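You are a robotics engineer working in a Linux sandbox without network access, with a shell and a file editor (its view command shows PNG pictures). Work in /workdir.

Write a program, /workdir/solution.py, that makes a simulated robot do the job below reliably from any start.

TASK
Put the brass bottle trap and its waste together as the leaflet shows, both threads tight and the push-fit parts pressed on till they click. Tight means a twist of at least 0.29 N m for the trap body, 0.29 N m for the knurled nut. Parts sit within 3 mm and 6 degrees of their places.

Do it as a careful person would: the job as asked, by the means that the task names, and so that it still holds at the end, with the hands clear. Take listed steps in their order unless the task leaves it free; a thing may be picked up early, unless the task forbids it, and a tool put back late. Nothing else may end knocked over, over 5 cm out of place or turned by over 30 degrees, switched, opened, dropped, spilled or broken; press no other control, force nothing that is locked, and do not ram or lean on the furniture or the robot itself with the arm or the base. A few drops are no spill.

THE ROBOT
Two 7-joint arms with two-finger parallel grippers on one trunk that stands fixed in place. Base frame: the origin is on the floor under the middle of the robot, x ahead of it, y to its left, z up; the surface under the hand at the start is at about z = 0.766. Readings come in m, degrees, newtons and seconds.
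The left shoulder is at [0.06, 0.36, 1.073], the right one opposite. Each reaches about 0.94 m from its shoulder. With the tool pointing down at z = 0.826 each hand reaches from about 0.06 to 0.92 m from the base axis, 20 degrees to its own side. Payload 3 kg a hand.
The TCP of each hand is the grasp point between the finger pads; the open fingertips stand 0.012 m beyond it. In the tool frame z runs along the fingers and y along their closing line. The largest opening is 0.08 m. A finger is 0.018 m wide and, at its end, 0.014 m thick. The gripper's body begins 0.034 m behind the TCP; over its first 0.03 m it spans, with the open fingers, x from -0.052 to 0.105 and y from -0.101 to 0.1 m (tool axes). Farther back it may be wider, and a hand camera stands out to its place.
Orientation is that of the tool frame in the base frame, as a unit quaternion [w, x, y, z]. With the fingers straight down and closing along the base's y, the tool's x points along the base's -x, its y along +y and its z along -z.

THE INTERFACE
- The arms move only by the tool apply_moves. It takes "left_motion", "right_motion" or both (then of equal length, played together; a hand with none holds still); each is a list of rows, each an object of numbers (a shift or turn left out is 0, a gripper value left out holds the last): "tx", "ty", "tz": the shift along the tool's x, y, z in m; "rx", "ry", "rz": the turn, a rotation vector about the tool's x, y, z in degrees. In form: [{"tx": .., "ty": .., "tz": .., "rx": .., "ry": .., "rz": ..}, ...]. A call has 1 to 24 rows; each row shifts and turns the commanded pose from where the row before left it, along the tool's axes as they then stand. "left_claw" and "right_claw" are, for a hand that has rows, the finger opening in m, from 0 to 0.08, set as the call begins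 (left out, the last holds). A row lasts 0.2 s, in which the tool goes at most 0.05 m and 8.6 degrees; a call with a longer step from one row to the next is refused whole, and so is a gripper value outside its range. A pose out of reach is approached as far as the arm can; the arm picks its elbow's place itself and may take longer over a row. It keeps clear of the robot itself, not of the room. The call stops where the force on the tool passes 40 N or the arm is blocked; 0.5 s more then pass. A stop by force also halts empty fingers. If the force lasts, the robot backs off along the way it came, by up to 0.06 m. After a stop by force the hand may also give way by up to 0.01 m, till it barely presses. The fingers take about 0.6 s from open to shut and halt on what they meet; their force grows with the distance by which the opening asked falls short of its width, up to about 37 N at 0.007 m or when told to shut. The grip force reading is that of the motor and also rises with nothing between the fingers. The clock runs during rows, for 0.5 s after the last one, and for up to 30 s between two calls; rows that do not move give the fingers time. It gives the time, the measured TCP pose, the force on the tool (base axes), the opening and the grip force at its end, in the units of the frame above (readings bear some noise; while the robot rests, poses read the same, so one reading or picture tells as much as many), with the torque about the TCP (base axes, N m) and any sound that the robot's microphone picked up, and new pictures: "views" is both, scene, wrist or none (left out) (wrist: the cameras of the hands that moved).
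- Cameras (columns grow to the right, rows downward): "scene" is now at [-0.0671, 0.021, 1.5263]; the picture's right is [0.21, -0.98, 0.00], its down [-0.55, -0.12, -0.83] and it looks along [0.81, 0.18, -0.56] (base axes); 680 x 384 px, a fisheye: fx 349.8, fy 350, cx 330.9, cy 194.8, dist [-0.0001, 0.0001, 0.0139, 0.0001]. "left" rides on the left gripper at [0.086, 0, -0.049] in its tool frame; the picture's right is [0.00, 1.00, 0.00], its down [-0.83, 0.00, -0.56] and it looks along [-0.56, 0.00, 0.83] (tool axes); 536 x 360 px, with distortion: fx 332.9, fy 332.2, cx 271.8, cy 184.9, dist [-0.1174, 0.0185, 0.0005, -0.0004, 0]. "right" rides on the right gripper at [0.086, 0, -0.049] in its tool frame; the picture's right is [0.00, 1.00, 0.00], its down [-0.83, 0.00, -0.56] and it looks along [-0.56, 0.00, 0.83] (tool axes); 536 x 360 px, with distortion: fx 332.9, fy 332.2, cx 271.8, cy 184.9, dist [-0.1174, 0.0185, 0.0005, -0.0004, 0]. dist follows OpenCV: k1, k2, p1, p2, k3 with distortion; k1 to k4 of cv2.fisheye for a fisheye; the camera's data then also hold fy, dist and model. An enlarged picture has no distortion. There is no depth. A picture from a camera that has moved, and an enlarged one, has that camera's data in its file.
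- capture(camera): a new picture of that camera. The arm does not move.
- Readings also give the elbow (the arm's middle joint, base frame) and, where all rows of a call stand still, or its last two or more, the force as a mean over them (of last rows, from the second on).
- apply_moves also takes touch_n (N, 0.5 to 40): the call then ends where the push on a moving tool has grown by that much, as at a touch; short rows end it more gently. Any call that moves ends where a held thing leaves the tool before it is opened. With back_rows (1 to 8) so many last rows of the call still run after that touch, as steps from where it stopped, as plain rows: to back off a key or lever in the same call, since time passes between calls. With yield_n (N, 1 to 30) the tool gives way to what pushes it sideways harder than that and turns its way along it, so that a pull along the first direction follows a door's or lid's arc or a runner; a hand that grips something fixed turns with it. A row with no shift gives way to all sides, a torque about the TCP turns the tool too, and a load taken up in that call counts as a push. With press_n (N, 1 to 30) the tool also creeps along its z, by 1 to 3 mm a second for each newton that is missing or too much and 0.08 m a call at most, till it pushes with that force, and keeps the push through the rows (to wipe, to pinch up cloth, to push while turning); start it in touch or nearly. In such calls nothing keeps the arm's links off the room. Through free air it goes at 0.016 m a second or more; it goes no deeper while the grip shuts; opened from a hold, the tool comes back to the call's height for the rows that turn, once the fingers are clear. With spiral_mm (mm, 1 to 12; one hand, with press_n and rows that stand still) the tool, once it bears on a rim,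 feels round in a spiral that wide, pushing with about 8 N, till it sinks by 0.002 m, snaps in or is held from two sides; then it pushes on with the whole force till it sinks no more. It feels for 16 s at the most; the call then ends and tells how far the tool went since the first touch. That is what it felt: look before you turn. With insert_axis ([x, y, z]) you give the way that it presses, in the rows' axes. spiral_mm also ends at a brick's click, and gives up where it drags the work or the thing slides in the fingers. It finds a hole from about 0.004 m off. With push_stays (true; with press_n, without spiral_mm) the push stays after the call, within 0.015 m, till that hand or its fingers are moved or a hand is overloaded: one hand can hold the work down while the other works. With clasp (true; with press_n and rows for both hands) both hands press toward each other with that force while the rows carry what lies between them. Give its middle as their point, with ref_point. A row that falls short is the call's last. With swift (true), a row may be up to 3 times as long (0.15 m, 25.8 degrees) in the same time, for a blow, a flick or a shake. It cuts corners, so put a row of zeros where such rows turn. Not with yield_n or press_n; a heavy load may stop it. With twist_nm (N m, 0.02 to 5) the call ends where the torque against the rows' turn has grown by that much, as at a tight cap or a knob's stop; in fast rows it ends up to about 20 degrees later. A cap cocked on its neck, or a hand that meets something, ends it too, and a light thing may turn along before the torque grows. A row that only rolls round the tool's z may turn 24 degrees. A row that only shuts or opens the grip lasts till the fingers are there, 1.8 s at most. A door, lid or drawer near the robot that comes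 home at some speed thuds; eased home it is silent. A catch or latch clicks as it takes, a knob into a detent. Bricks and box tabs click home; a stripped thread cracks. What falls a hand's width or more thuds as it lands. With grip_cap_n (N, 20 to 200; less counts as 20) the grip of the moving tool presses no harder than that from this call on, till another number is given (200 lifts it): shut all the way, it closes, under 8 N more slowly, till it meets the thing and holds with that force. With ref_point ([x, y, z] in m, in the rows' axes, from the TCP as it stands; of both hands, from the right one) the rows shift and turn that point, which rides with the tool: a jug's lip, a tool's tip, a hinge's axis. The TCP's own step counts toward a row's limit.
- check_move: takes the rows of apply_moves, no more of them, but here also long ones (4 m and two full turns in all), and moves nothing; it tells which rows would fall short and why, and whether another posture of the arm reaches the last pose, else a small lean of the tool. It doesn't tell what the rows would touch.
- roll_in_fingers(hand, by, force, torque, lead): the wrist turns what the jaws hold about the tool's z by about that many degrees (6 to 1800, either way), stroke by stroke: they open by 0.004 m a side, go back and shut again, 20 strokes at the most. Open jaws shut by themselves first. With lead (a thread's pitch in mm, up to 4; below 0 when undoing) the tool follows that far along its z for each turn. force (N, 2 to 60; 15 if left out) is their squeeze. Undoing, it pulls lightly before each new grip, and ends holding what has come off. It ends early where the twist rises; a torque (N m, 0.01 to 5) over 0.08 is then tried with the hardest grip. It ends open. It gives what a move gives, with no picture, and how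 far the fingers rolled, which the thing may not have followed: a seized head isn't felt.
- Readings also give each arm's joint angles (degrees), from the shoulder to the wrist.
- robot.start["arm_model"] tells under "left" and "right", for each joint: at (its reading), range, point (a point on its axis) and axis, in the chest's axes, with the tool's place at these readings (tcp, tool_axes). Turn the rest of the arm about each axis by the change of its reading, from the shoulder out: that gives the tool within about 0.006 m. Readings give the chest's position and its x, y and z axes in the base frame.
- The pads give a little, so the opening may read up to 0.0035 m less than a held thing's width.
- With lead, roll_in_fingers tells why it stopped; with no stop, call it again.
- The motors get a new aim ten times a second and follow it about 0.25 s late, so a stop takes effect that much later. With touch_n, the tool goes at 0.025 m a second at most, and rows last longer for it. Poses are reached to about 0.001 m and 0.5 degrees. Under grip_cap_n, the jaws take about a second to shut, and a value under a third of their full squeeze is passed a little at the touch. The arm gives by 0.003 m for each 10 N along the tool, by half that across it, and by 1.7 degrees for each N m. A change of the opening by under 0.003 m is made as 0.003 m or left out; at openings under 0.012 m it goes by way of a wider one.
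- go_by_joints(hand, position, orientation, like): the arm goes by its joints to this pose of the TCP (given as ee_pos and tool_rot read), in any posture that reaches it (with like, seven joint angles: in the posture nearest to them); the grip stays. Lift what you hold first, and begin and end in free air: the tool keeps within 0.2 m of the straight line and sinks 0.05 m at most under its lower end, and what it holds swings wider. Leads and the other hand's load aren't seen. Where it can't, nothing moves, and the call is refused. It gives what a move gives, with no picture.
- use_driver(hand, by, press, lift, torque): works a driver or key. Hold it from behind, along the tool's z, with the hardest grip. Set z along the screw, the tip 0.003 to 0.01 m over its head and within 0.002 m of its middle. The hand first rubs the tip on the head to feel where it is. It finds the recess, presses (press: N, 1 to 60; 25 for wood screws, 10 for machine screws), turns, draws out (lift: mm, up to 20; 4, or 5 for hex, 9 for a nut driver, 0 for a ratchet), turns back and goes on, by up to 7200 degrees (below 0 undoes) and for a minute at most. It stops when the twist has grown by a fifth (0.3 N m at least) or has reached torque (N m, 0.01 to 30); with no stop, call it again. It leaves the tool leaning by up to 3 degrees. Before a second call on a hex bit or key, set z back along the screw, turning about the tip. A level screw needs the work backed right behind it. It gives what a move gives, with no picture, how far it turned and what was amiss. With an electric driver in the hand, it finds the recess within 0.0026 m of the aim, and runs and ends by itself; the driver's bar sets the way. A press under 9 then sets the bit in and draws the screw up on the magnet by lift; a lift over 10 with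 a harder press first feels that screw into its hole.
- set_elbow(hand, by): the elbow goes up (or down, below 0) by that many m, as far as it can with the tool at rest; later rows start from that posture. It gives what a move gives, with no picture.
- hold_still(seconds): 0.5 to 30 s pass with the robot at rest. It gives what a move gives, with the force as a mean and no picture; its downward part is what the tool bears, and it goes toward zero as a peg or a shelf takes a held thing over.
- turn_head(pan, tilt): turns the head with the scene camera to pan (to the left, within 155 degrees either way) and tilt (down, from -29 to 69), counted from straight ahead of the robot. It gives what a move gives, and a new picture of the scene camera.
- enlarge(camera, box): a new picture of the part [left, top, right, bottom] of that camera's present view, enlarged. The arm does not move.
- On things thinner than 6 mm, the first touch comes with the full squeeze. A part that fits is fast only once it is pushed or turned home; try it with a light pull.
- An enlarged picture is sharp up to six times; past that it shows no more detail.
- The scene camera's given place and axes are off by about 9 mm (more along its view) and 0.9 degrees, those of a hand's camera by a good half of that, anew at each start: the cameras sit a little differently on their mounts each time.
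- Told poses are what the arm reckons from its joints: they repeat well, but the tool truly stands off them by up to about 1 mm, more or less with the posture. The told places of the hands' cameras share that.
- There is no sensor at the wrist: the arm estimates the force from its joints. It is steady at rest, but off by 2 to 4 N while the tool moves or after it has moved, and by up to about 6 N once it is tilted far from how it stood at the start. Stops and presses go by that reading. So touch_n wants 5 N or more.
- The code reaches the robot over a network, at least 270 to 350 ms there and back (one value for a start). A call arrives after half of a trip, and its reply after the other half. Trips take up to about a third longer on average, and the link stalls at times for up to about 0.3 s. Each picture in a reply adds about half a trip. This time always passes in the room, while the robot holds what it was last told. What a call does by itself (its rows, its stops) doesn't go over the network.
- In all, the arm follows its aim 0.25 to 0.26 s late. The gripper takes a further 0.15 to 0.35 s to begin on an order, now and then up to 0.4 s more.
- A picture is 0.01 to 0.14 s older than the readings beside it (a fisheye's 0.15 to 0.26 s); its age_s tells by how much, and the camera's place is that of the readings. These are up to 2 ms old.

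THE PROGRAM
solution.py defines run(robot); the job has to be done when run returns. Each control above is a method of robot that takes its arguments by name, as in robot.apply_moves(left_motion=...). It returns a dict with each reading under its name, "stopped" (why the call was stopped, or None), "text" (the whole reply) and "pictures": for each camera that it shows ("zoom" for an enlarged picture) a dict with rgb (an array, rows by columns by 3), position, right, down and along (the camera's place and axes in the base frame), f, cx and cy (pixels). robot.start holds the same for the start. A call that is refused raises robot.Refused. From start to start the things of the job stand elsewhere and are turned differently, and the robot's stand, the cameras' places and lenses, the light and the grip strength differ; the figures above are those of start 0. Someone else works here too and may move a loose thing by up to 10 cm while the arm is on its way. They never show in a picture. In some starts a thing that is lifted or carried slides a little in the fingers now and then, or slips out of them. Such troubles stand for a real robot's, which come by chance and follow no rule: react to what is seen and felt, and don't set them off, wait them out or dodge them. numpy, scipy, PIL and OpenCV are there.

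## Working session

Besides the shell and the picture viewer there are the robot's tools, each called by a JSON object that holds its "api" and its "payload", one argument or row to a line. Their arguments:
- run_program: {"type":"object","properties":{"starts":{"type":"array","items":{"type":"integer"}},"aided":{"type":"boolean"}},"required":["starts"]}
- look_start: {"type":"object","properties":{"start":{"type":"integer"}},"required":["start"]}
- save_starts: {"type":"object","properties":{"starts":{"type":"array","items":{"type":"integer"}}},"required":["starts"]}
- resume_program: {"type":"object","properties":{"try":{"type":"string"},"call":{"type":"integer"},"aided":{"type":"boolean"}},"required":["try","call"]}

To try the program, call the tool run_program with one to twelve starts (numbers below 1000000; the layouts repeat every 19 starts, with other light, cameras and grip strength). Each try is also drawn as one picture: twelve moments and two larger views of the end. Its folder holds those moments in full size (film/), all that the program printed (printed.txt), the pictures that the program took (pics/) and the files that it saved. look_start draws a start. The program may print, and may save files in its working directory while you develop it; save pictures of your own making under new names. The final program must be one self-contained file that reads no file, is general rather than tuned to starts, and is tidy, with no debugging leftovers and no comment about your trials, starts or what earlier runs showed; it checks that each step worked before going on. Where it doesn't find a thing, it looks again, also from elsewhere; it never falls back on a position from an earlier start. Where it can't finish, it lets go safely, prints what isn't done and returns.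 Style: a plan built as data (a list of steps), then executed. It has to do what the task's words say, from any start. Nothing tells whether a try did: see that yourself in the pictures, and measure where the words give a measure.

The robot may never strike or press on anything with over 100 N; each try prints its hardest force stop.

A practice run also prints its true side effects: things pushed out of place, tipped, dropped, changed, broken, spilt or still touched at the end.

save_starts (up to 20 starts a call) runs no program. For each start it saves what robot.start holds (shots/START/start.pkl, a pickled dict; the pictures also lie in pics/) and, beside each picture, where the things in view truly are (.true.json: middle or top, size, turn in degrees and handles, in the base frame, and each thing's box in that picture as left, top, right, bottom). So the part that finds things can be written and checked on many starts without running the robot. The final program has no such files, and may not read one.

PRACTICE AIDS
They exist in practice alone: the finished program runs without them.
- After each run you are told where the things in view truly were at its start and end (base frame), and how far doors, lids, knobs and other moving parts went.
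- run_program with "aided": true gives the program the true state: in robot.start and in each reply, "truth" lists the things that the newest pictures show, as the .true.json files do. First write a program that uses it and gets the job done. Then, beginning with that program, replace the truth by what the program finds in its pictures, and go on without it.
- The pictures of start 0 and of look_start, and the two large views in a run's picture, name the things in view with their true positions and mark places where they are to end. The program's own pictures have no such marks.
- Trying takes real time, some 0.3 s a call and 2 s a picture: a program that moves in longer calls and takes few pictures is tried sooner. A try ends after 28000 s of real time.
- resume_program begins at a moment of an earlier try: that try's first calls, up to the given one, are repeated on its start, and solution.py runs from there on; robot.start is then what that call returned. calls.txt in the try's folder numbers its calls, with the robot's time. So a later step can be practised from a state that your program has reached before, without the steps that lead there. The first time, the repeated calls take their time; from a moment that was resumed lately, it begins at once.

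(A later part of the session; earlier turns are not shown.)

```bash
cd /workdir; cat src/a_head.py src/b_parts.py
```

```text
"""Put the brass bottle trap and its waste together as the leaflet shows.

The job is the list PLAN at the end of this file. Every part is found by fitting its
outline to the camera pictures, and every arm pose is checked for reach and clearance
before the arm goes there. Lengths are in m unless marked mm, angles are in degrees,
and a pose is a 4 x 4 matrix in the base frame.
"""
import itertools
from contextlib import suppress
from dataclasses import dataclass, replace

import cv2
import numpy as np
from scipy.optimize import least_squares
from scipy.spatial.transform import Rotation

MM = 0.001
X, Y, Z = np.eye(3)


class Trouble(Exception):
    """A step did not work; it may be tried again."""


# ---------------------------------------------------------------- poses

def shift(offset):
    pose = np.eye(4)
    pose[:3, 3] = offset
    return pose


def turn(rotation, about=(0, 0, 0)):
    """The turn by a rotation vector about a point."""
    pose = np.eye(4)
    pose[:3, :3] = Rotation.from_rotvec(rotation, degrees=True).as_matrix()
    pose[:3, 3] = about - pose[:3, :3] @ about
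    return pose


def apply(pose, points):
    return (points.reshape(-1, 3) @ pose[:3, :3].T + pose[:3, 3]).reshape(points.shape)


def inverse(pose):
    return np.linalg.inv(pose)


def unit(vector):
    return vector / np.linalg.norm(vector, axis=-1, keepdims=True)


def rotation_of(pose):
    return Rotation.from_matrix(pose[:3, :3]).as_rotvec(degrees=True)


def lean_of(pose):
    return np.degrees(np.arccos(np.clip(pose[2, 2], -1, 1)))


def heading_of(vector):
    return np.degrees(np.arctan2(vector[1], vector[0]))


def wrapped(angle):
    return (angle + 180) % 360 - 180


def tool_pose(position, yaw=0.0, tilt=0.0):
    """Fingers down and the camera behind them; a tilt swings the fingers forward."""
    return shift(position) @ turn(Z * yaw) @ turn(Y * (180 - tilt))


# ---------------------------------------------------------------- the parts

def circle(radius, step):
    """Directions to points that lie a step apart on a circle."""
    angle = np.arange(0, 2 * np.pi, step / radius)
    return np.array([np.cos(angle), np.sin(angle), 0 * angle]).T


class Turned:
    """A round solid, from its section: (radius, height[, chamfer]) in mm, anticlockwise."""

    def __init__(self, section, lines=()):
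        corners = np.array([corner[:2] for corner in section], float)
        points = []
        for i, corner in enumerate(corners):
            back, on = corners[i - 1] - corner, corners[(i + 1) % len(corners)] - corner
            chamfer = section[i][2] if len(section[i]) > 2 else 0.5
            if chamfer and corner[0] and back[0] * on[1] < back[1] * on[0]:
                points += [corner + chamfer * unit(back), corner + chamfer * unit(on)]
            else:
                points.append(corner)
        points = np.array(points)
        self.section = points * MM
        self.circles = [c * MM for c in np.array([*points, *lines]) if c[0]]
        self.radius, self.height = self.section.max(axis=0)
        self.centre, self.reach = Z * self.height / 2, np.hypot(self.radius, self.height / 2)
        mask = np.zeros((int(self.height * 1e4) + 200, int(self.radius * 1e4) + 100), np.uint8)
        cv2.fillPoly(mask, [np.round(points * 10 + [0, 100]).astype(np.int32)], 1)
        self.mask = cv2.erode(mask, np.ones((3, 3))).astype(bool)
        self.field = cv2.distanceTransform(1 - mask, cv2.DIST_L2, 5) * MM / 10

    def cells(self, points):
        """The nearest cells of the section's grid, and how far off that grid the points are."""
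        across = np.sqrt(points[..., 0] ** 2 + points[..., 1] ** 2) * 1e4 + 0.5
        up = points[..., 2] * 1e4 + 100.5
        columns, rows = np.minimum(across, self.mask.shape[1] - 1), np.clip(up, 0, len(self.mask) - 1)
        return (rows.astype(int), columns.astype(int)), (across - columns, up - rows)

    def holds(self, points):
        return self.mask[self.cells(points)[0]]

    def distance(self, points):
        cells, (across, up) = self.cells(points)
        return np.sqrt(self.field[cells] ** 2 + (across ** 2 + up ** 2) * (MM / 10) ** 2)

    def skin(self, step):
        """Points all over its surface."""
        circles = []
        for one, other in zip(self.section, np.roll(self.section, -1, axis=0)):
            count = int(np.linalg.norm(other - one) / step + 0.8)
            circles += [one + (other - one) * (i + 0.5) / count for i in range(count)]
        return np.vstack([circle(radius, step) * radius + Z * height
                          for radius, height in circles if radius])

    def edges(self, eye, step):
        """Points on the circles and on the flanks seen from eye, with their tangents."""
        points, tangents = [], []
        for radius, height in self.circles:
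            ways = circle(radius, step)
            points.append(ways * radius + Z * height)
            tangents.append(ways[:, [1, 0, 2]] * [-1, 1, 0])
        for (radius, low), (other, high) in zip(self.section, np.roll(self.section, -1, axis=0)):
            if radius == other and high > low + step and np.hypot(*eye[:2]) > radius > 0:
                heights = np.arange(low + step / 2, high, step / 2)[:, None]
                for side in (1, -1):
                    angle = np.arctan2(eye[1], eye[0]) + side * np.arccos(radius / np.hypot(*eye[:2]))
                    points.append(radius * (np.cos(angle) * X + np.sin(angle) * Y) + heights * Z)
                    tangents.append(np.ones_like(heights) * Z)
        return np.vstack(points), np.vstack(tangents)


class Block:
    """A box, from its extents along x, y and z in mm."""

    def __init__(self, *extents):
        self.low, self.high = np.array(extents).T * MM
        self.centre, self.reach = (self.low + self.high) / 2, np.linalg.norm(self.high - self.low) / 2

    def holds(self, points):
        return ((points > self.low) & (points < self.high - MM / 5)).all(axis=-1)

    def distance(self, points):
        beyond = np.maximum(self.low - points, points - self.high)
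        return np.linalg.norm(np.maximum(beyond, 0), axis=-1) + np.minimum(beyond.max(axis=-1), 0)

    def skin(self, step):
        """Points all over its surface."""
        ticks = [np.linspace(a, b, int((b - a) / step) + 2) for a, b in zip(self.low, self.high)]
        points = np.array(list(itertools.product(*ticks)))
        return points[((points == self.low) | (points == self.high)).any(axis=1)]

    def edges(self, eye, step):
        """Points on the edges of its top face, with their tangents."""
        points, tangents = [], []
        for axis, way in enumerate((X, Y)):
            along = np.arange(0, self.high[axis] - self.low[axis], step)[:, None]
            points += [self.high - along * way, np.r_[self.low[:2], self.high[2]] + along * way]
            tangents += [np.ones_like(along) * way] * 2
        return np.vstack(points), np.vstack(tangents)


@dataclass(eq=False)
class Part:
    """A part of the kit. Its frame has the origin in its foot and z along its axis. Sizes in mm."""
    name: str
    shape: Turned
    colour: str
    seat: float = 0         # height of its foot over the board in the finished trap
    pinch: float = 0        # height at which the fingers take it
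    width: float = 0        # its width there
    tips: float = 0         # height under which the fingertips may not reach
    wall: float = 0         # for a soft ring, which is taken by its wall: the wall's radius
    ledge: tuple = (0, 0)   # to press it down: the fingers' opening and the height they bear on
    pedestal: float = 0     # height of the pedestal it is laid out on
    rests: tuple = ()       # leans at which it can come to rest other than upright
    props: tuple = ()       # for a ring: leans at which it may stay propped up after a fall
    reversible: bool = False
    extras: tuple = ()      # pieces that are not round about its axis, each a shape and a pose

    def solids(self, pose):
        return [(self.shape, pose)] + [(shape, pose @ place) for shape, place in self.extras]

    def middle(self, pose):
        return apply(pose, self.shape.centre)

    def resting(self, lean, heading):
        """Its pose when it lies on the plane z = 0 with its middle over the origin."""
        pose = turn(Z * heading) @ turn(Y * lean) @ shift(-self.shape.centre)
        return shift(-Z * self.lowest(pose)) @ pose

    def rim(self):
        """The inner and the outer radius of its wall at the top."""
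        radii = self.shape.section[self.shape.section[:, 1] > self.shape.height - 3.5 * MM, 0]
        return radii.min(), radii.max()

    def core(self):
        """Points on a circle through the middle of that wall."""
        return circle(1, np.pi / 18) * np.mean(self.rim()) + Z * (self.shape.height - 3 * MM)

    def lowest(self, pose):
        return pose[2, 3] + (self.shape.section @ [-np.hypot(*pose[:2, 2]), pose[2, 2]]).min()

    def highest(self, pose):
        return pose[2, 3] + (self.shape.section @ [np.hypot(*pose[:2, 2]), pose[2, 2]]).max()


def ring(inner, outer, height, mouth=0.9):
    return Turned([(inner, 0, mouth), (outer, 0), (outer, height), (inner, height)])


RING_PROPS = 12, 24, 36, 50, 65, 80
STAND = Block((-55, 55), (-55, 55), (0, 9.8))
BOTTLE = Part(
    "bottle", Turned([(0, 9.8), (32.6, 9.8, 0), (32.6, 26.5), (26.7, 26.5), (26.7, 66.2), (21, 66.2),
                      (21, 72.5), (21.7, 72.5, 0), (21.7, 83), (18.8, 83, 1), (18.8, 26, 0), (0, 26)],
                     lines=[(26.7, 61.8), (18.8, 65.4)]),
    "brass", extras=[(STAND, np.eye(4))])
BLACK_SEAL = Part(
    "black seal", ring(22.3, 26.7, 5), "dark",
    seat=66, pinch=4, width=4.9, tips=2.8, wall=23.6, ledge=(45.4, 5), pedestal=8, props=RING_PROPS)
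BODY = Part(
    "trap body", Turned([(22.3, 0), (26.7, 0), (26.7, 52), (20.4, 52), (20.4, 66), (16.2, 66, 1.3),
                         (16.2, 12, 0), (22.3, 12)], lines=[(26.7, 13), (26.7, 48.5)]),
    "brass", seat=71, pinch=61, width=40.8, tips=54.5, ledge=(28, 66),
    extras=[(ring(13, 15.5, 36, 0.5), shift([0.0215, 0, 0.0315]) @ turn(Y * 90))])
TUBE = Part(
    "inlet tube", Turned([(15, 0, 0), (15.7, 0, 0.3), (15.7, 110, 0.3), (15, 110, 0)]), "brass",
    seat=93, pinch=100, width=31.4, tips=70, ledge=(18, 110), rests=(90,), reversible=True)
WASHER = Part(
    "blue washer", ring(16.3, 20.1, 6.8, 0.8), "blue",
    seat=137, pinch=4, width=39.4, tips=0.8, ledge=(33.4, 7), pedestal=8, props=RING_PROPS)
NUT = Part(
    "knurled nut", Turned([(20.9, 0), (24.7, 0), (24.7, 19), (16.3, 19, 0.9), (16.3, 16, 0),
                           (20.9, 16)]),
    "brass", seat=128, pinch=11, width=49.4, tips=3.5, ledge=(36, 19), rests=(90,))
WASTE = Part(
    "waste body", Turned([(16.2, 0), (19.3, 0), (19.3, 40), (28.7, 40), (28.7, 44), (19.6, 44),
                          (19.6, 50), (16.7, 50, 0.7), (16.7, 38), (9.7, 38), (9.7, 16, 0), (16.2, 16)],
                         lines=[(19.3, 16), (19.3, 18.5)]),
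    "brass", seat=187, pinch=42, width=57.4, tips=28, ledge=(24, 50), rests=(77,))
WHITE_SEAL = Part(
    "white seal", ring(20.1, 28.7, 6), "white",
    seat=231, pinch=5, width=8.9, tips=2.8, wall=23.6, ledge=(42, 6), pedestal=8, props=RING_PROPS)
FLANGE = Part(
    "flange", Turned([(13.7, 0), (16.4, 0), (16.4, 12), (28.7, 12), (28.7, 18, 1), (13.7, 18, 1)]),
    "brass", seat=225, pinch=15, width=57.4, tips=6, ledge=(28, 18), rests=(44,))
CATCHER = Part(
    "hair catcher", Turned([(0, 0), (13.2, 0), (13.2, 14), (11.5, 14, 0), (11.5, 2), (6, 2), (6, 36),
                            (0, 36)]),
    "dark", seat=225, pinch=31, width=12, tips=21, ledge=(0, 36), rests=(108,))
DOME = Part(
    "dome", Turned([(6.4, 0), (10.4, 0), (10.4, 10), (27.2, 10), (27.2, 14.5, 0), (0, 17), (0, 10),
                    (6.4, 10)]),
    "brass", seat=251, pinch=12, width=53.8, tips=3, ledge=(0, 17), rests=(31,))
```

```bash
cd /workdir; cat src/c_vision.py
```

```text
# ---------------------------------------------------------------- seeing

BINS = 12
# A colour is a range of blue over red (1 for grey) and a range of brightness (1 for the median).
COLOURS = {"brass": ((0, 0.5), (0, 9)), "blue": ((1.5, 99), (0, 9)),
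           "white": ((0.8, 1.25), (1.1, 9)), "dark": ((0.7, 1.5), (0, 0.7))}
# On the trap the parts mirror and shade each other.
COLOURS_ON_TRAP = {"brass": ((0, 0.8), (0, 9)), "blue": ((1.5, 99), (0, 9)),
                   "white": ((0.8, 1.25), (0.7, 9)), "dark": ((0.65, 1.5), (0, 0.65))}


class View:
    """An enlarged picture, with the pose of its camera and that camera's blue over red for grey."""

    def __init__(self, picture, correction, grey):
        self.rgb = picture["rgb"]
        self.grey = grey
        self.told = camera_pose(picture)
        self.camera = self.told @ correction
        self.f = picture["f"]
        self.centre = np.array([picture["cx"], picture["cy"]])
        self.size = np.array(self.rgb.shape[1::-1])
        self.maps = {}

    @property
    def eye(self):
        return self.camera[:3, 3]

    def project(self, points):
        local = apply(inverse(self.camera), points)
        return self.centre + self.f * local[..., :2] / np.maximum(local[..., 2:], MM)

    def shows(self, points):
        pixels = self.project(points)
        return ((pixels > 2) & (pixels < self.size - 3)).all(axis=-1)

    def coloured(self, colour, table=COLOURS):
        """The mask of the pixels of a colour."""
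        image = cv2.GaussianBlur(self.rgb.astype(np.float32) + 3, (0, 0), 1)
        tint, light = image[..., 2] / image[..., 0] / self.grey, image[..., 0] / np.median(image[..., 0])
        (cold, warm), (dim, bright) = table[colour]
        return ((tint > cold) & (tint < warm) & (light > dim) & (light < bright)).astype(np.uint8)

    def share(self, mask, points):
        """The share of the points (along the last axis but one) that fall on the mask."""
        pixels = np.clip(np.round(self.project(points)), 0, self.size - 1).astype(int)
        return (mask[pixels[..., 1], pixels[..., 0]] * self.shows(points)).sum(axis=-1) / max(1, points.shape[-2])

    def blank(self, mask, solids):
        """Clear the mask where the solids stand."""
        for shape, pose in solids:
            pixels = self.project(apply(pose, shape.skin(shape.reach / 8)))
            cv2.fillConvexPoly(mask, cv2.convexHull(np.clip(pixels, -2e4, 2e4).astype(np.int32)), 0)

    def edge_maps(self, blur):
        """For each edge direction, how clearly each pixel shows such an edge; stacked."""
        if blur not in self.maps:
            image = cv2.GaussianBlur(np.log(self.rgb.astype(np.float32) + 25), (0, 0), blur)
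            gx, gy = cv2.Sobel(image, -1, 1, 0) / 8, cv2.Sobel(image, -1, 0, 1) / 8
            xx, xy, yy = (gx * gx).sum(2), (gx * gy).sum(2), (gy * gy).sum(2)
            energy = xx + yy + 1e-9
            weight = 255 * np.sqrt(energy) / (np.sqrt(energy) + 0.024 / blur ** 0.8)
            angles = np.arange(BINS) * np.pi / BINS
            self.maps[blur] = np.vstack([
                cv2.convertScaleAbs(weight * cv2.pow((c * c * xx + 2 * c * s * xy + s * s * yy) / energy, 6))
                for c, s in np.c_[np.cos(angles), np.sin(angles)].astype(np.float32)])
        return self.maps[blur]

    def agreement(self, pixels, normals, blur):
        """How well each of several outlines (rows of pixels) lies on edges, from 0 to 1."""
        layer = np.round(np.arctan2(normals[:, 1], normals[:, 0]) * BINS / np.pi) % BINS
        height = len(self.rgb)
        rows = np.clip(pixels[..., 1], 0, height - 1) + (layer * height).astype(np.float32)
        return np.concatenate([
            cv2.remap(self.edge_maps(blur), np.ascontiguousarray(pixels[i:i + 30000, :, 0]),
                      rows[i:i + 30000], cv2.INTER_LINEAR).mean(axis=1) / 255
            for i in range(0, len(rows), 30000)])


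def camera_pose(picture):
    pose = shift(picture["position"])
    axes = np.array([picture["right"], picture["down"], picture["along"]]).T
    pose[:3, :3] = Rotation.from_matrix(axes).as_matrix()
    return pose


def unhidden(view, points, solids):
    """Which of the points none of the solids hides from the camera."""
    seen = np.ones(len(points), bool)
    for shape, pose in solids:
        local = apply(inverse(pose), points)
        ways = unit(apply(inverse(pose), view.eye) - local)
        nearest = ((shape.centre - local) * ways).sum(axis=1)
        chord = shape.reach ** 2 + nearest ** 2 - ((shape.centre - local) ** 2).sum(axis=1)
        for offset in (0, 1.2 * MM, 0.6 * MM, 1.8 * MM):
            rays = seen & (chord > 0)
            first = np.maximum(nearest[rays] - np.sqrt(chord[rays]), 0.5 * MM) + offset
            steps = (first + np.arange(0, 2 * shape.reach, 2.4 * MM)[:, None]).astype(np.float32)
            probes = local[rays].T.astype(np.float32)[:, None] + steps * ways[rays].T.astype(np.float32)[:, None]
            seen[rays] = ~shape.holds(np.moveaxis(probes, 0, -1)).any(axis=0)
    return seen


def outline(view, part, pose, blockers, gap):
    """The part's visible edge points, about gap pixels apart, and their normals in the picture."""
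    step = gap * np.linalg.norm(part.middle(pose) - view.eye) / view.f
    points, tangents = [], []
    for shape, place in part.solids(pose):
        local, ways = shape.edges(apply(inverse(place), view.eye), step)
        points.append(apply(place, local))
        tangents.append(ways @ place[:3, :3].T)
    points, tangents = np.vstack(points), np.vstack(tangents)
    seen = view.shows(points)
    seen[seen] = unhidden(view, points[seen], part.solids(pose) + list(blockers))
    points, tangents = points[seen], tangents[seen]
    ways = view.project(points + 1e-4 * tangents) - view.project(points)
    return points, unit(ways[:, ::-1] * [-1, 1] + 1e-9)


def slide(way, span):
    """A freedom of a fit: a shift along a direction, by up to span either way."""
    return np.r_[way, 0, 0, 0], span


def swing(axis, span, lever=np.zeros(3)):
    """A freedom of a fit: a turn about an axis, from which a lever leads to the part's middle."""
    return np.r_[np.cross(np.radians(axis), lever), axis], span


def level(span):
    return [slide(X, span), slide(Y, span)]


def leaning(pose, span):
    return [swing(pose[:3, 0], span), swing(pose[:3, 1], span)]


def search(view, part, pose, freedoms, blur, blockers=(), rounds=0):
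    """The best pose on a grid over the freedoms, then refined in so many rounds; with its score."""
    points, normals = outline(view, part, pose, blockers, 3 + 1.5 * blur)
    if len(points) < 25:
        return 0.0, pose
    twists = np.array([twist for twist, _ in freedoms])
    middle = part.middle(pose)
    speeds = twists[:, None, :3] + np.cross(np.radians(twists[:, None, 3:]), points - middle)
    pixels = view.project(points)
    slopes = (view.project(points + 1e-5 * speeds) - pixels) / 1e-5
    steps = 0.9 * blur / np.sqrt(((slopes * normals).sum(axis=2) ** 2).mean(axis=1) + 1e-6)
    counts = [int(span / step + 0.5) for (_, span), step in zip(freedoms, steps)]
    grid = np.stack(np.meshgrid(*[np.arange(-n, n + 1) for n in counts]), -1).reshape(-1, len(counts))
    around = np.array(list(itertools.product((0, -1, 1), repeat=len(counts))))
    limits = np.array([span for _, span in freedoms]) + 2 * steps
    flat = slopes.reshape(len(counts), -1).astype(np.float32)
    best = np.zeros(len(counts))
    for _ in range(rounds + 1):
        trials = np.clip(best + grid * steps, -limits, limits)
        moved = (trials.astype(np.float32) @ flat).reshape(len(trials), -1, 2) + pixels.astype(np.float32)
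        scores = view.agreement(moved, normals, blur) - 0.015 * ((trials / limits) ** 2).sum(axis=1)
        if not grid[scores.argmax()].any() or grid is not around:
            steps = steps / 2
        best, grid = trials[scores.argmax()], around
    twist = best @ twists
    return float(scores.max()), shift(twist[:3]) @ turn(twist[3:], middle) @ pose


def scale_of(view, part, point):
    """Half the size of the part at a point, in pixels."""
    return view.f * part.shape.reach / np.linalg.norm(point - view.eye)


def blurs_for(view, part, point):
    scale = scale_of(view, part, point)
    return (4, 2) if scale > 80 else (2,) if scale > 40 else (1.2,)


def fit(view, part, pose, freedoms, blockers=()):
    """Fit the part's outline to the picture, from coarse to fine. Gives the score and the pose."""
    for blur in blurs_for(view, part, part.middle(pose)):
        _, pose = search(view, part, pose, freedoms, blur, blockers, rounds=6)
        freedoms = [(twist, span / 6) for twist, span in freedoms]
    return search(view, part, pose, freedoms, 1.2, blockers, rounds=10)


def better(likely, possible):
    """Of two fits the likely one, unless the other is clearly better."""
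    return possible if possible[0] > likely[0] + 0.06 else likely


def evidence(view, part, score, pose, blockers=()):
    """How much speaks for a fit: one that accounts for more edges counts for more."""
    return (score - 0.25) * len(outline(view, part, pose, blockers, 6)[0])


def coverage(view, part, poses, mask, blockers):
    """For each pose, the share of the part's surface in sight that falls on the mask."""
    skin = part.shape.skin(0.003)
    skin = skin[::len(skin) // (50 if len(poses) > 1 else 500) + 1]
    points = np.vstack([apply(pose, skin) for pose in poses])
    seen = view.shows(points) & unhidden(view, points, blockers + (part.solids(poses[0]) if len(poses) == 1 else []))
    on = view.share(mask, points[:, None]) * seen
    return on.reshape(len(poses), -1).sum(axis=1) / (seen.reshape(len(poses), -1).sum(axis=1) + len(skin) / 20)


def scan(view, part, spots, mask, leans):
    """Fits of the part, at rest with one of the leans, at those spots where the mask suits it."""
    gaps = cv2.distanceTransform(1 - mask, cv2.DIST_L2, 3)
    middles = spots + Z * part.shape.height / 3
    spots = spots[view.share(gaps < scale_of(view, part, spots.mean(axis=0)), middles[:, None]) > 0]
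    if not len(spots):
        return []
    rough, skin = [], np.vstack([apply(pose, shape.skin(part.shape.reach / 6))
                                 for shape, pose in part.solids(np.eye(4)) if shape is not STAND])
    for lean in leans:
        for heading in range(0, 360, 20) if lean or part.extras else [0]:
            rest = part.resting(lean, heading)
            sample = shift(spots.mean(axis=0)) @ rest
            seen = apply(rest, skin[unhidden(view, apply(sample, skin), part.solids(sample))])
            seen = seen[::len(seen) // 30 + 1]
            fills = view.share(gaps < 1.5, spots[:, None] + seen[::5])
            fills[fills > 0.3] = view.share(gaps < 1.5, spots[fills > 0.3, None] + seen)
            for i in peaks(spots, fills):
                blur = blurs_for(view, part, spots[i])[0]
                score, pose = search(view, part, shift(spots[i]) @ rest, level(0.008), blur)
                if score * fills[i] > 0.25:
                    rough.append((evidence(view, part, score * fills[i], pose), pose, fills[i]))
    hits = []
    for _, pose, fill in unlike(part, rough, 8, 0.02, 35):
        score, pose = fit(view, part, pose, lying_freely(part, pose, 0.004))
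        hits.append((score * fill ** 0.5, pose))
    return sorted(hits, key=lambda hit: -evidence(view, part, *hit))


def unlike(part, hits, count, distance, angle):
    """The best few of the hits (each a score, then a pose) of which no two are alike."""
    best = []
    for hit in sorted(hits, key=lambda hit: -hit[0]):
        if len(best) < count and not any(agree(part, hit[1], other[1], distance, angle) for other in best):
            best.append(hit)
    return best


def agree(part, one, other, distance, angle=11):
    """Whether two poses of a part are alike."""
    ways = (0, 2) if part.extras else (2,)
    return (np.linalg.norm(part.middle(one) - part.middle(other)) < distance
            and all(one[:3, way] @ other[:3, way] > np.cos(np.radians(angle)) for way in ways))


def lying_freely(part, pose, span):
    """The freedoms of a part that rests on a level surface."""
    return level(span) + ([swing(Z, 12)] if lean_of(pose) > 10 or part.extras else [])


def peaks(spots, fills):
    """The indices of the best filled spots, well apart from each other."""
    fills = fills.copy()
    while fills.max() > 0.6:
        best = fills.argmax()
        fills[np.linalg.norm(spots - spots[best], axis=1) < 0.03] = 0
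        yield best


def calibrate(sightings, guess):
    """A camera's error on its mount and the place of a point, from sightings of that point.

    A sighting is the told pose of the camera and where the point was seen in its frame.
    """
    def correction(unknowns):
        return shift(unknowns[:3] * MM) @ turn(unknowns[3:6])

    def misses(unknowns):
        point = guess + unknowns[6:] * MM
        rows = [unknowns[:3] / 30, unknowns[3:6] / 3]
        for told, seen in sightings:
            miss = (apply(inverse(told @ correction(unknowns)), point) - seen) / MM
            rows.append(miss - 0.7 * unit(seen) * (miss @ unit(seen)))
        return np.concatenate(rows)

    result = least_squares(misses, np.zeros(9))
    return correction(result.x), guess + result.x[6:] * MM, abs(result.fun[6:]).max() * MM
```

```bash
cd /workdir; cat src/d_room.py src/e_hand.py
```

```text
# ---------------------------------------------------------------- the room and the arms

COUNTER_HEIGHT = 0.766
# In the kit's frame: the origin is on the board under the bottle, x points at the leaflet.
COUNTER = Block((-355, 350), (-385, 900), (-800, -9))
BOARD = Block((-100, 210), (-370, 210), (-9, 0))
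LEAFLET = Block((0, 100), (-370, 50), (0, 306)), shift(X * 0.0945) @ turn(Y * 12.8)
JUG = Turned([(0, 0), (62, 0), (62, 138), (0, 138)]), shift([0.272, 0.24, 0])
KEEP_OUT = [
    Block((-90, 350), (228, 900), (-9, 38)),       # small toiletries beside the board
    Block((-150, 350), (295, 900), (-9, 60)),
    Block((100, 350), (300, 900), (-9, 275)),      # tall bottles
    Block((250, 350), (-385, 900), (-9, 120)),     # glasses behind the board
    Block((190, 350), (-24, 900), (535, 1500)),    # wall cupboard
    Block((350, 900), (-900, 900), (-800, 1500)),  # walls
    Block((-900, 900), (-900, -685), (-800, 1500))]
TRUNK = Block((-300, 110), (-170, 170), (0, 1650))

# In the tool's frame.
FINGERTIP = 0.012
HAND_BODY = np.vstack([block.skin(0.013) for block in (
    Block((-22, 22), (-102, 102), (-100, -34)), Block((-32, 32), (-65, 65), (-105, -50)),
    Block((-52, -32), (-18, 18), (-100, -48)), Block((66, 106), (-20, 20), (-69, -30)))])


def fingers(opening):
    """The two fingers at an opening, as solids in the tool's frame."""
    return [(block, turn(Z * side) @ shift(Y * opening / 2)) for side in (0, 180) for block in (
        Block((-9, 9), (0, 15.5), (3, 12)), Block((-9, 9), (0, 20), (-8, 3)),
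        Block((-10.5, 10.5), (0, 27), (-34, -8)))]


def hand_balls(opening, load=None):
    """The hand and what it holds, as bunches of points in the tool's frame with a margin for each."""
    groups = [(HAND_BODY, 4 * MM)]
    groups += [(apply(pose, block.skin(0.01)), MM / 2) for block, pose in fingers(opening)]
    if load:
        groups += [(apply(pose, shape.skin(0.012)), 2 * MM) for shape, pose in load[0].solids(load[1])]
    balls = np.vstack([np.c_[points, np.full(len(points), margin)] for points, margin in groups])
    bunches = [np.resize(balls, (len(balls) // 32 * 32 + 32, 4))]
    while len(bunches) < 32:
        bunches = [half for bunch in bunches
                   for half in np.split(bunch[bunch[:, np.ptp(bunch, axis=0).argmax()].argsort()], 2)]
    return np.array(bunches)[..., :3], np.array(bunches)[..., 3]


class Room:
    """Where the kit and its parts are, and what the arms have to keep clear of."""

    def __init__(self, kit):
        self.kit = kit
        self.loose = {}
        self.fitted = {BOTTLE: np.eye(4)}

    def pose_of(self, part):
        return self.kit @ self.fitted[part] if part in self.fitted else self.loose[part]

    def on_axis(self, height, heading=0.0):
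        """The pose of an upright part on the trap's axis, with its foot at a height in mm."""
        return self.kit @ shift(Z * height * MM) @ turn(Z * heading)

    def height_of(self, pose):
        return (pose[2, 3] - self.kit[2, 3]) / MM

    def heading_of(self, pose):
        return heading_of(self.kit[:3, :3].T @ pose[:3, 0])

    def stack(self, but=None):
        return [solid for part in self.fitted if part is not but
                for solid in part.solids(self.pose_of(part))]

    def ground(self, points):
        """The points on the stand, the board or the counter that lie under these points."""
        local = apply(inverse(self.kit), points)
        local[..., 2] = COUNTER.high[2]
        for block in (BOARD, STAND):
            over = ((local > block.low) & (local < block.high))[..., :2].all(axis=-1)
            local[..., 2] = np.where(over, block.high[2], local[..., 2])
        return apply(self.kit, local)

    def rise_of(self, part, pose):
        """How far a part is off the ground."""
        return part.lowest(pose) - self.ground(part.middle(pose))[2]

    def spots(self):
        """A grid of the places where a loose part can be."""
        local = np.mgrid[-0.34:0.22:0.004, -0.38:0.33:0.004, 0:1].reshape(3, -1).T
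        block, pose = LEAFLET
        return self.ground(apply(self.kit, local[block.distance(apply(inverse(pose), local)) > 0.008]))

    def solids(self, snug):
        """All solids, each with whether the hand may come close to it."""
        yield from ((block, self.kit, True) for block in (COUNTER, BOARD))
        yield from ((block, self.kit, False) for block in KEEP_OUT)
        yield from ((shape, self.kit @ pose, False) for shape, pose in (LEAFLET, JUG))
        yield TRUNK, np.eye(4), False
        for part in (*self.fitted, *self.loose):
            yield from ((*solid, part in snug) for solid in part.solids(self.pose_of(part)))

    def clearance(self, points, margins, snug=(), enough=0.04):
        """The least free gap round each set of balls; close work counts only where it touches."""
        least = np.full(points.shape[:-2], enough)
        margins, centres = np.broadcast_to(margins, points.shape[:-1]), points.mean(axis=-2)
        reach = (np.linalg.norm(points - centres[..., None, :], axis=-1) + margins).max(axis=-1)
        for shape, pose, close in self.solids(snug):
            near = shape.distance(apply(inverse(pose), centres)) < reach + np.maximum(least, 0) * (not close)
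            gaps = (shape.distance(apply(inverse(pose), points[near])) - margins[near]).min(axis=-1)
            least[near] = np.minimum(least[near], np.where(close & (gaps >= 0), enough, gaps))
        return least

    def hand_clearance(self, poses, balls, snug=()):
        """The least free gap round a hand in each of the poses."""
        poses = poses[..., None, :, :]
        points = balls[0] @ np.swapaxes(poses[..., :3, :3], -1, -2) + poses[..., None, :3, 3]
        return self.clearance(points, balls[1], snug, 0.02).min(axis=-1)

    def gaps(self, arm, postures, balls):
        """The least free gap round an arm and its hand in each posture."""
        tools = arm.forward(postures.reshape(-1, 7))[0].reshape(*postures.shape[:-1], 4, 4)
        return np.minimum(self.hand_clearance(tools, balls), self.clearance(arm.balls(postures), arm.RADII))


class Arm:
    """The kinematics of one arm, for many postures (rows of joint angles) at once."""

    RADII = np.array([75, 75, 75, 70, 60, 50, 70, 65, 65, 65, 58]) * MM
    EASY = np.array([15, 10, 0, 105, 0, 65, -20])

    def __init__(self, model, chest):
        self.zero = np.array(model["at"])
        self.low, self.high = np.array(model["range"]).T
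        self.points = apply(chest, np.array(model["point"]))
        self.axes = unit(np.array(model["axis"])) @ chest[:3, :3].T
        self.tool = shift(model["tcp"])
        self.tool[:3, :3] = Rotation.from_matrix(np.array(model["tool_axes"]).T).as_matrix()
        self.tool = chest @ self.tool
        spread = np.array([60, 45, 75, 45, 120, 55, 130]) * np.random.default_rng(0).uniform(-1, 1, (24, 7))
        spread[:3, :6], spread[:3, 6] = 0, (-110, 0, 80)
        self.seeds = self.EASY + spread

    def forward(self, joints):
        """The tool's pose, and a point on and the direction of each joint's axis."""
        turned, moved = np.eye(3) * np.ones((len(joints), 1, 1)), np.zeros((len(joints), 3))
        points, axes = [], []
        for point, axis, angle in zip(self.points, self.axes, (joints - self.zero).T):
            points.append(turned @ point + moved)
            axes.append(turned @ axis)
            turned = turned @ Rotation.from_rotvec(angle[:, None] * axis, degrees=True).as_matrix()
            moved = points[-1] - turned @ point
        chain = np.eye(4) * np.ones((len(joints), 1, 1))
        chain[:, :3, :3], chain[:, :3, 3] = turned, moved
        return chain @ self.tool, np.stack(points, axis=1), np.stack(axes, axis=1)

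    def solve(self, goals, joints, rounds):
        """The postures nearest to the given ones that reach the goals, and whether they do."""
        joints, off = joints.copy(), np.ones(len(joints), bool)
        for _ in range(rounds):
            tools, points, axes = self.forward(joints[off])
            turns = Rotation.from_matrix(goals[off, :3, :3] @ np.swapaxes(tools[:, :3, :3], 1, 2))
            misses = np.c_[goals[off, :3, 3] - tools[:, :3, 3], turns.as_rotvec() / 4]
            slopes = np.concatenate([np.cross(axes, tools[:, None, :3, 3] - points), axes / 4], axis=2)
            weights = np.linalg.solve(np.swapaxes(slopes, 1, 2) @ slopes + 3e-4 * np.eye(6), misses[..., None])
            steps = np.degrees(slopes @ weights)[..., 0]
            steps /= np.maximum(1, abs(steps).max(axis=1, keepdims=True) / 17)
            joints[off] = np.clip(joints[off] + steps, self.low, self.high)
            off[off] = np.linalg.norm(misses, axis=1) > MM
            if not off.any():
                break
        return joints, ~off

    def follow(self, paths, joints, rounds=14):
        """The postures along each path of poses, and whether the whole path is reached."""
        postures, reached = [], True
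        for goals in np.swapaxes(paths, 0, 1):
            joints, there = self.solve(goals, joints, 14 if postures else rounds)
            postures.append(joints)
            reached = reached & there
        return np.stack(postures, axis=1), reached

    def play(self, postures):
        """How far the joints stay from their stops."""
        return np.minimum(postures - self.low, self.high - postures).min(axis=-1)

    def balls(self, postures):
        """The middles of the balls of RADII that cover the links from the elbow on."""
        tools, points, axes = self.forward(postures.reshape(-1, 7))
        elbow, wrist, side, back = points[:, 3], points[:, 4], axes[:, 5], -tools[:, :3, 2]
        up = axes[:, 4] * np.sign(((elbow - wrist) * axes[:, 4]).sum(axis=1, keepdims=True))
        balls = [points[:, 2], elbow + 0.04 * axes[:, 3], elbow - 0.04 * axes[:, 3], wrist + 0.25 * up,
                 wrist + 0.17 * up + 0.05 * side, wrist + 0.09 * up + 0.08 * side, wrist + 0.075 * side,
                 wrist - 0.01 * side, *(tools[:, :3, 3] + back * way for way in (0.232, 0.167, 0.125))]
        return np.stack(balls, axis=1).reshape(*postures.shape[:-1], -1, 3)


@dataclass
class Option:
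    """A way of doing something: the tool's poses, its cost and, once solved, the first posture."""
    cost: float
    path: list
    joints: np.ndarray = None


def best_option(room, arm, options, balls, snug=(), limit=np.inf):
    """The cheapest option under the limit that the arm can follow with room to spare, or None."""
    options = [option for option in options if option.cost < limit]
    if not options:
        return None
    paths = np.array([option.path for option in options])
    gaps = room.hand_clearance(paths, balls, snug).min(axis=1)
    costs = np.array([option.cost for option in options]) + 2.5 * np.clip(1 - gaps / 0.02, 0, 1) ** 2
    order = [i for i in np.argsort(costs) if gaps[i] >= 0]
    best = None
    while order and costs[order[0]] < limit:
        batch, order = np.repeat(order[:8], len(arm.seeds)), order[8:]
        seeds = np.resize(arm.seeds, (len(batch), 7))
        postures, reached = arm.follow(paths[batch], seeds, rounds=35)
        play = arm.play(postures).min(axis=1)
        gap = room.clearance(arm.balls(postures), arm.RADII).min(axis=1)
        totals = (costs[batch] + 3 * np.clip(1 - play / 30, 0, 1) + 1.5 * np.clip(1 - gap / 0.04, 0, 1)
                  + (((postures - arm.EASY) / (arm.high - arm.low)) ** 2).sum(axis=2).mean(axis=1))
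        smooth = abs(np.diff(postures[..., :6], axis=1)).max(axis=(1, 2), initial=0) < 50
        totals[~(reached & smooth & (play > 8) & (gap > 0))] = np.inf
        i = totals.argmin()
        if totals[i] < limit:
            limit = totals[i]
            best = Option(limit, options[batch[i]].path, postures[i, 0])
    return best


SIDESTEPS = (0, 0), (-0.08, 0), (-0.1, 0.06), (-0.1, -0.06)
RISES = 0, 0.03, 0.06, 0.1, 0.15, 0.2, 0.26, 0.32


def clear_routes(room, arm, joints, start, goal, goal_joints, balls):
    """Routes between two poses, the lowest first: straight up, across by joints, straight down.

    A route is given as the two ends of its crossing and the posture at the second one.
    """
    low, legs = min(start[2, 3], goal[2, 3]), []
    for end, posture in (start, joints), (goal, goal_joints):
        ways = [room.kit[:3, :3] @ [x, y, max(0, low + rise - end[2, 3])]
                for x, y in SIDESTEPS for rise in RISES]
        paths = np.array([[shift(way * share) @ end for share in np.linspace(0, 1, 5)] for way in ways])
        postures, reached = arm.follow(paths, np.tile(posture, (len(ways), 1)))
        gaps = room.gaps(arm, postures, balls)
        clear = (gaps > min(0.002, gaps[0, 0] - MM)).all(axis=1)
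        supple = arm.play(postures[:, -1]) > min(8, arm.play(posture) - 1)
        legs.append((paths[:, -1], postures[:, -1], gaps[0, 0], reached & clear & supple))
    (ups, firsts, first_gap, rising), (overs, lasts, last_gap, sinking) = legs
    wanted = np.minimum(0.015, np.linspace(first_gap, last_gap, 22) - 2 * MM)
    for level_ones in True, False:
        pairs = np.argwhere(np.outer(rising, sinking) & (np.eye(len(ups)) == level_ones))
        if len(pairs):
            gaps = np.vstack([room.gaps(arm, np.linspace(firsts[i], lasts[j], 22, axis=1), balls)
                              for i, j in (batch.T for batch in np.array_split(pairs, len(pairs) // 20 + 1))])
            order = np.argsort(np.maximum(wanted - gaps, 0).max(axis=1), kind="stable")
            pairs = pairs[order][(gaps[order] > np.minimum(wanted, 0.004)).all(axis=1)]
        if len(pairs):
            break
    return [(ups[i], overs[j], lasts[j]) for i, j in pairs]


# ---------------------------------------------------------------- cameras and hands

ROW = "tx", "ty", "tz", "rx", "ry", "rz"


class Camera:
    def __init__(self, robot, name):
        self.robot, self.name = robot, name
        self.lens = robot.start["pictures"][name]
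        image = self.lens["rgb"] + 3.0
        self.grey = np.percentile(image[..., 2] / image[..., 0], 70)
        self.correction = np.eye(4)

    def look(self, pose, points):
        """An enlarged picture of the points, from the camera at a pose."""
        local = apply(inverse(pose), points)
        across = np.hypot(local[:, :1], local[:, 1:2]) + 1e-9
        reach = np.minimum(np.arctan2(across, local[:, 2:]), 1.2)
        if self.lens["model"] != "fisheye":
            reach = reach + reach ** 3 / 4
        pixels = [self.lens["cx"], self.lens["cy"]] + self.lens["f"] * reach * local[:, :2] / across
        size = np.array(self.lens["rgb"].shape[1::-1])
        low = np.clip(pixels.min(axis=0), 0, size - 60)
        high = np.clip(pixels.max(axis=0), low + 60, size)
        reply = self.robot.enlarge(camera=self.name, box=[int(edge) for edge in (*low, *high)])
        return View(reply["pictures"]["zoom"], self.correction, self.grey)


class Hand:
    """One arm with its gripper and camera. It keeps track of the pose last asked of it."""

    def __init__(self, robot, side, sounds):
        self.robot, self.side, self.sounds, self.reply = robot, side, sounds, robot.start
        chest = shift(robot.start["chest position"])
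        chest[:3, :3] = np.array(robot.start["chest axes"]).T
        self.arm = Arm(robot.start["arm_model"][side], chest)
        self.camera = Camera(robot, side)
        self.mount = inverse(self.measured) @ camera_pose(self.camera.lens)
        self.rest = tool_pose([0.33, 0.41 if side == "left" else -0.41, 1.08])
        self.pose = self.measured
        self.opening = self.grasped = self.reading("gripper_width")
        self.load = None

    def reading(self, name):
        return np.array(self.reply[f"{self.side}_{name}"], float)

    @property
    def measured(self):
        pose = shift(self.reading("ee_pos"))
        pose[:3, :3] = Rotation.from_quat(np.roll(self.reading("tool_rot"), -1)).as_matrix()
        return pose

    @property
    def yaw(self):
        return wrapped(heading_of(self.pose[:3, 1]) - 90)

    @property
    def joints(self):
        return self.reading("joint angles")

    def solids(self):
        """The fingers, and the part between them, as things that hide others."""
        held = self.load[0].solids(self.load[1]) if self.load else []
        return [(shape, self.measured @ pose) for shape, pose in fingers(self.reading("gripper_width")) + held]

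    def balls(self):
        return hand_balls(self.reading("gripper_width"), self.load)

    def look(self, centres, radius):
        """An enlarged picture of one or more points and what lies within a radius of them."""
        camera = self.measured @ self.mount
        around = radius * circle(1, 0.3) @ camera[:3, :3].T
        return self.camera.look(camera, np.vstack([centre + around for centre in np.atleast_2d(centres)]))

    def note(self, reply, goal, any_stop=False):
        """Take in the reply to a move. Tells whether a guard ended it; other stops are trouble."""
        self.reply, stop = reply, reply["stopped"] or ""
        self.sounds += [line for line in reply["text"].splitlines() if line.startswith("heard")]
        way, measured = goal[:3, 3] - self.pose[:3, 3], self.measured
        if "row's line" in stop and way.any():
            goal = shift(unit(way) * (unit(way) @ (measured - goal)[:3, 3])) @ goal
        elif stop or np.linalg.norm((measured - goal)[:3, 3]) > 0.015:
            goal = measured
        self.pose = goal
        if self.load and ("left the tool" in stop or self.reading("gripper_width") < self.grasped / 3):
            self.load = None
            raise Trouble("it slipped out of the fingers")
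        if stop and "asked" not in stop and not any_stop:
            raise Trouble(f"the {self.side} hand was stopped: {stop}")
        return bool(stop)

    def play(self, poses, **options):
        """Go through the poses, one row each. Tells whether a guard ended the move."""
        for first in range(0, len(poses), 24):
            rows, goal = [], self.pose
            for pose in poses[first:first + 24]:
                step = inverse(goal) @ pose
                way, rotation = step[:3, 3].round(4), rotation_of(step).round(1)
                rows.append(dict(zip(ROW, np.r_[way, rotation].tolist())))
                goal = goal @ shift(way) @ turn(rotation)
            reply = self.robot.apply_moves(**{f"{self.side}_motion": rows}, **options)
            if self.note(reply, goal, "spiral_mm" in options):
                return True
        return False

    def glide(self, goal, step=0.04, **options):
        """Go straight to a pose, in rows of at most a step."""
        way, rotation = (goal - self.pose)[:3, 3], rotation_of(goal @ inverse(self.pose))
        count = int(max(np.linalg.norm(way) / step, np.linalg.norm(rotation) / 8)) + 1
        return self.play([shift(way * share) @ turn(rotation * share, self.pose[:3, 3]) @ self.pose
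                          for share in np.arange(1, count + 1) / count], **options)

    def feel(self, goal, force, step=0.002):
        """Go toward a pose till something resists with a force. Tells whether something did."""
        before = None
        while self.glide(goal, step, touch_n=force):
            if before is not None and np.linalg.norm(self.measured[:3, 3] - before) < MM:
                return True
            before = self.measured[:3, 3]
        return False

    def swing_to(self, goal, joints):
        """Go to a pose by the joints."""
        rotation = np.roll(Rotation.from_matrix(goal[:3, :3]).as_quat(), 1)
        self.note(self.robot.go_by_joints(hand=self.side, position=goal[:3, 3].tolist(),
                                          orientation=rotation.tolist(), like=joints.tolist()), goal)

    def open(self, width):
        self.load = None
        if abs(width - self.opening) > MM:
            self.opening = width
            self.play([self.pose], **{f"{self.side}_claw": float(width)})

    def shut(self, force=200):
        """Shut the fingers, and give the width of what they hold."""
        self.opening = 0.0
        self.play([self.pose], grip_cap_n=force, **{f"{self.side}_claw": 0.0})
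        self.grasped = float(self.reading("gripper_width"))
        return self.grasped
```

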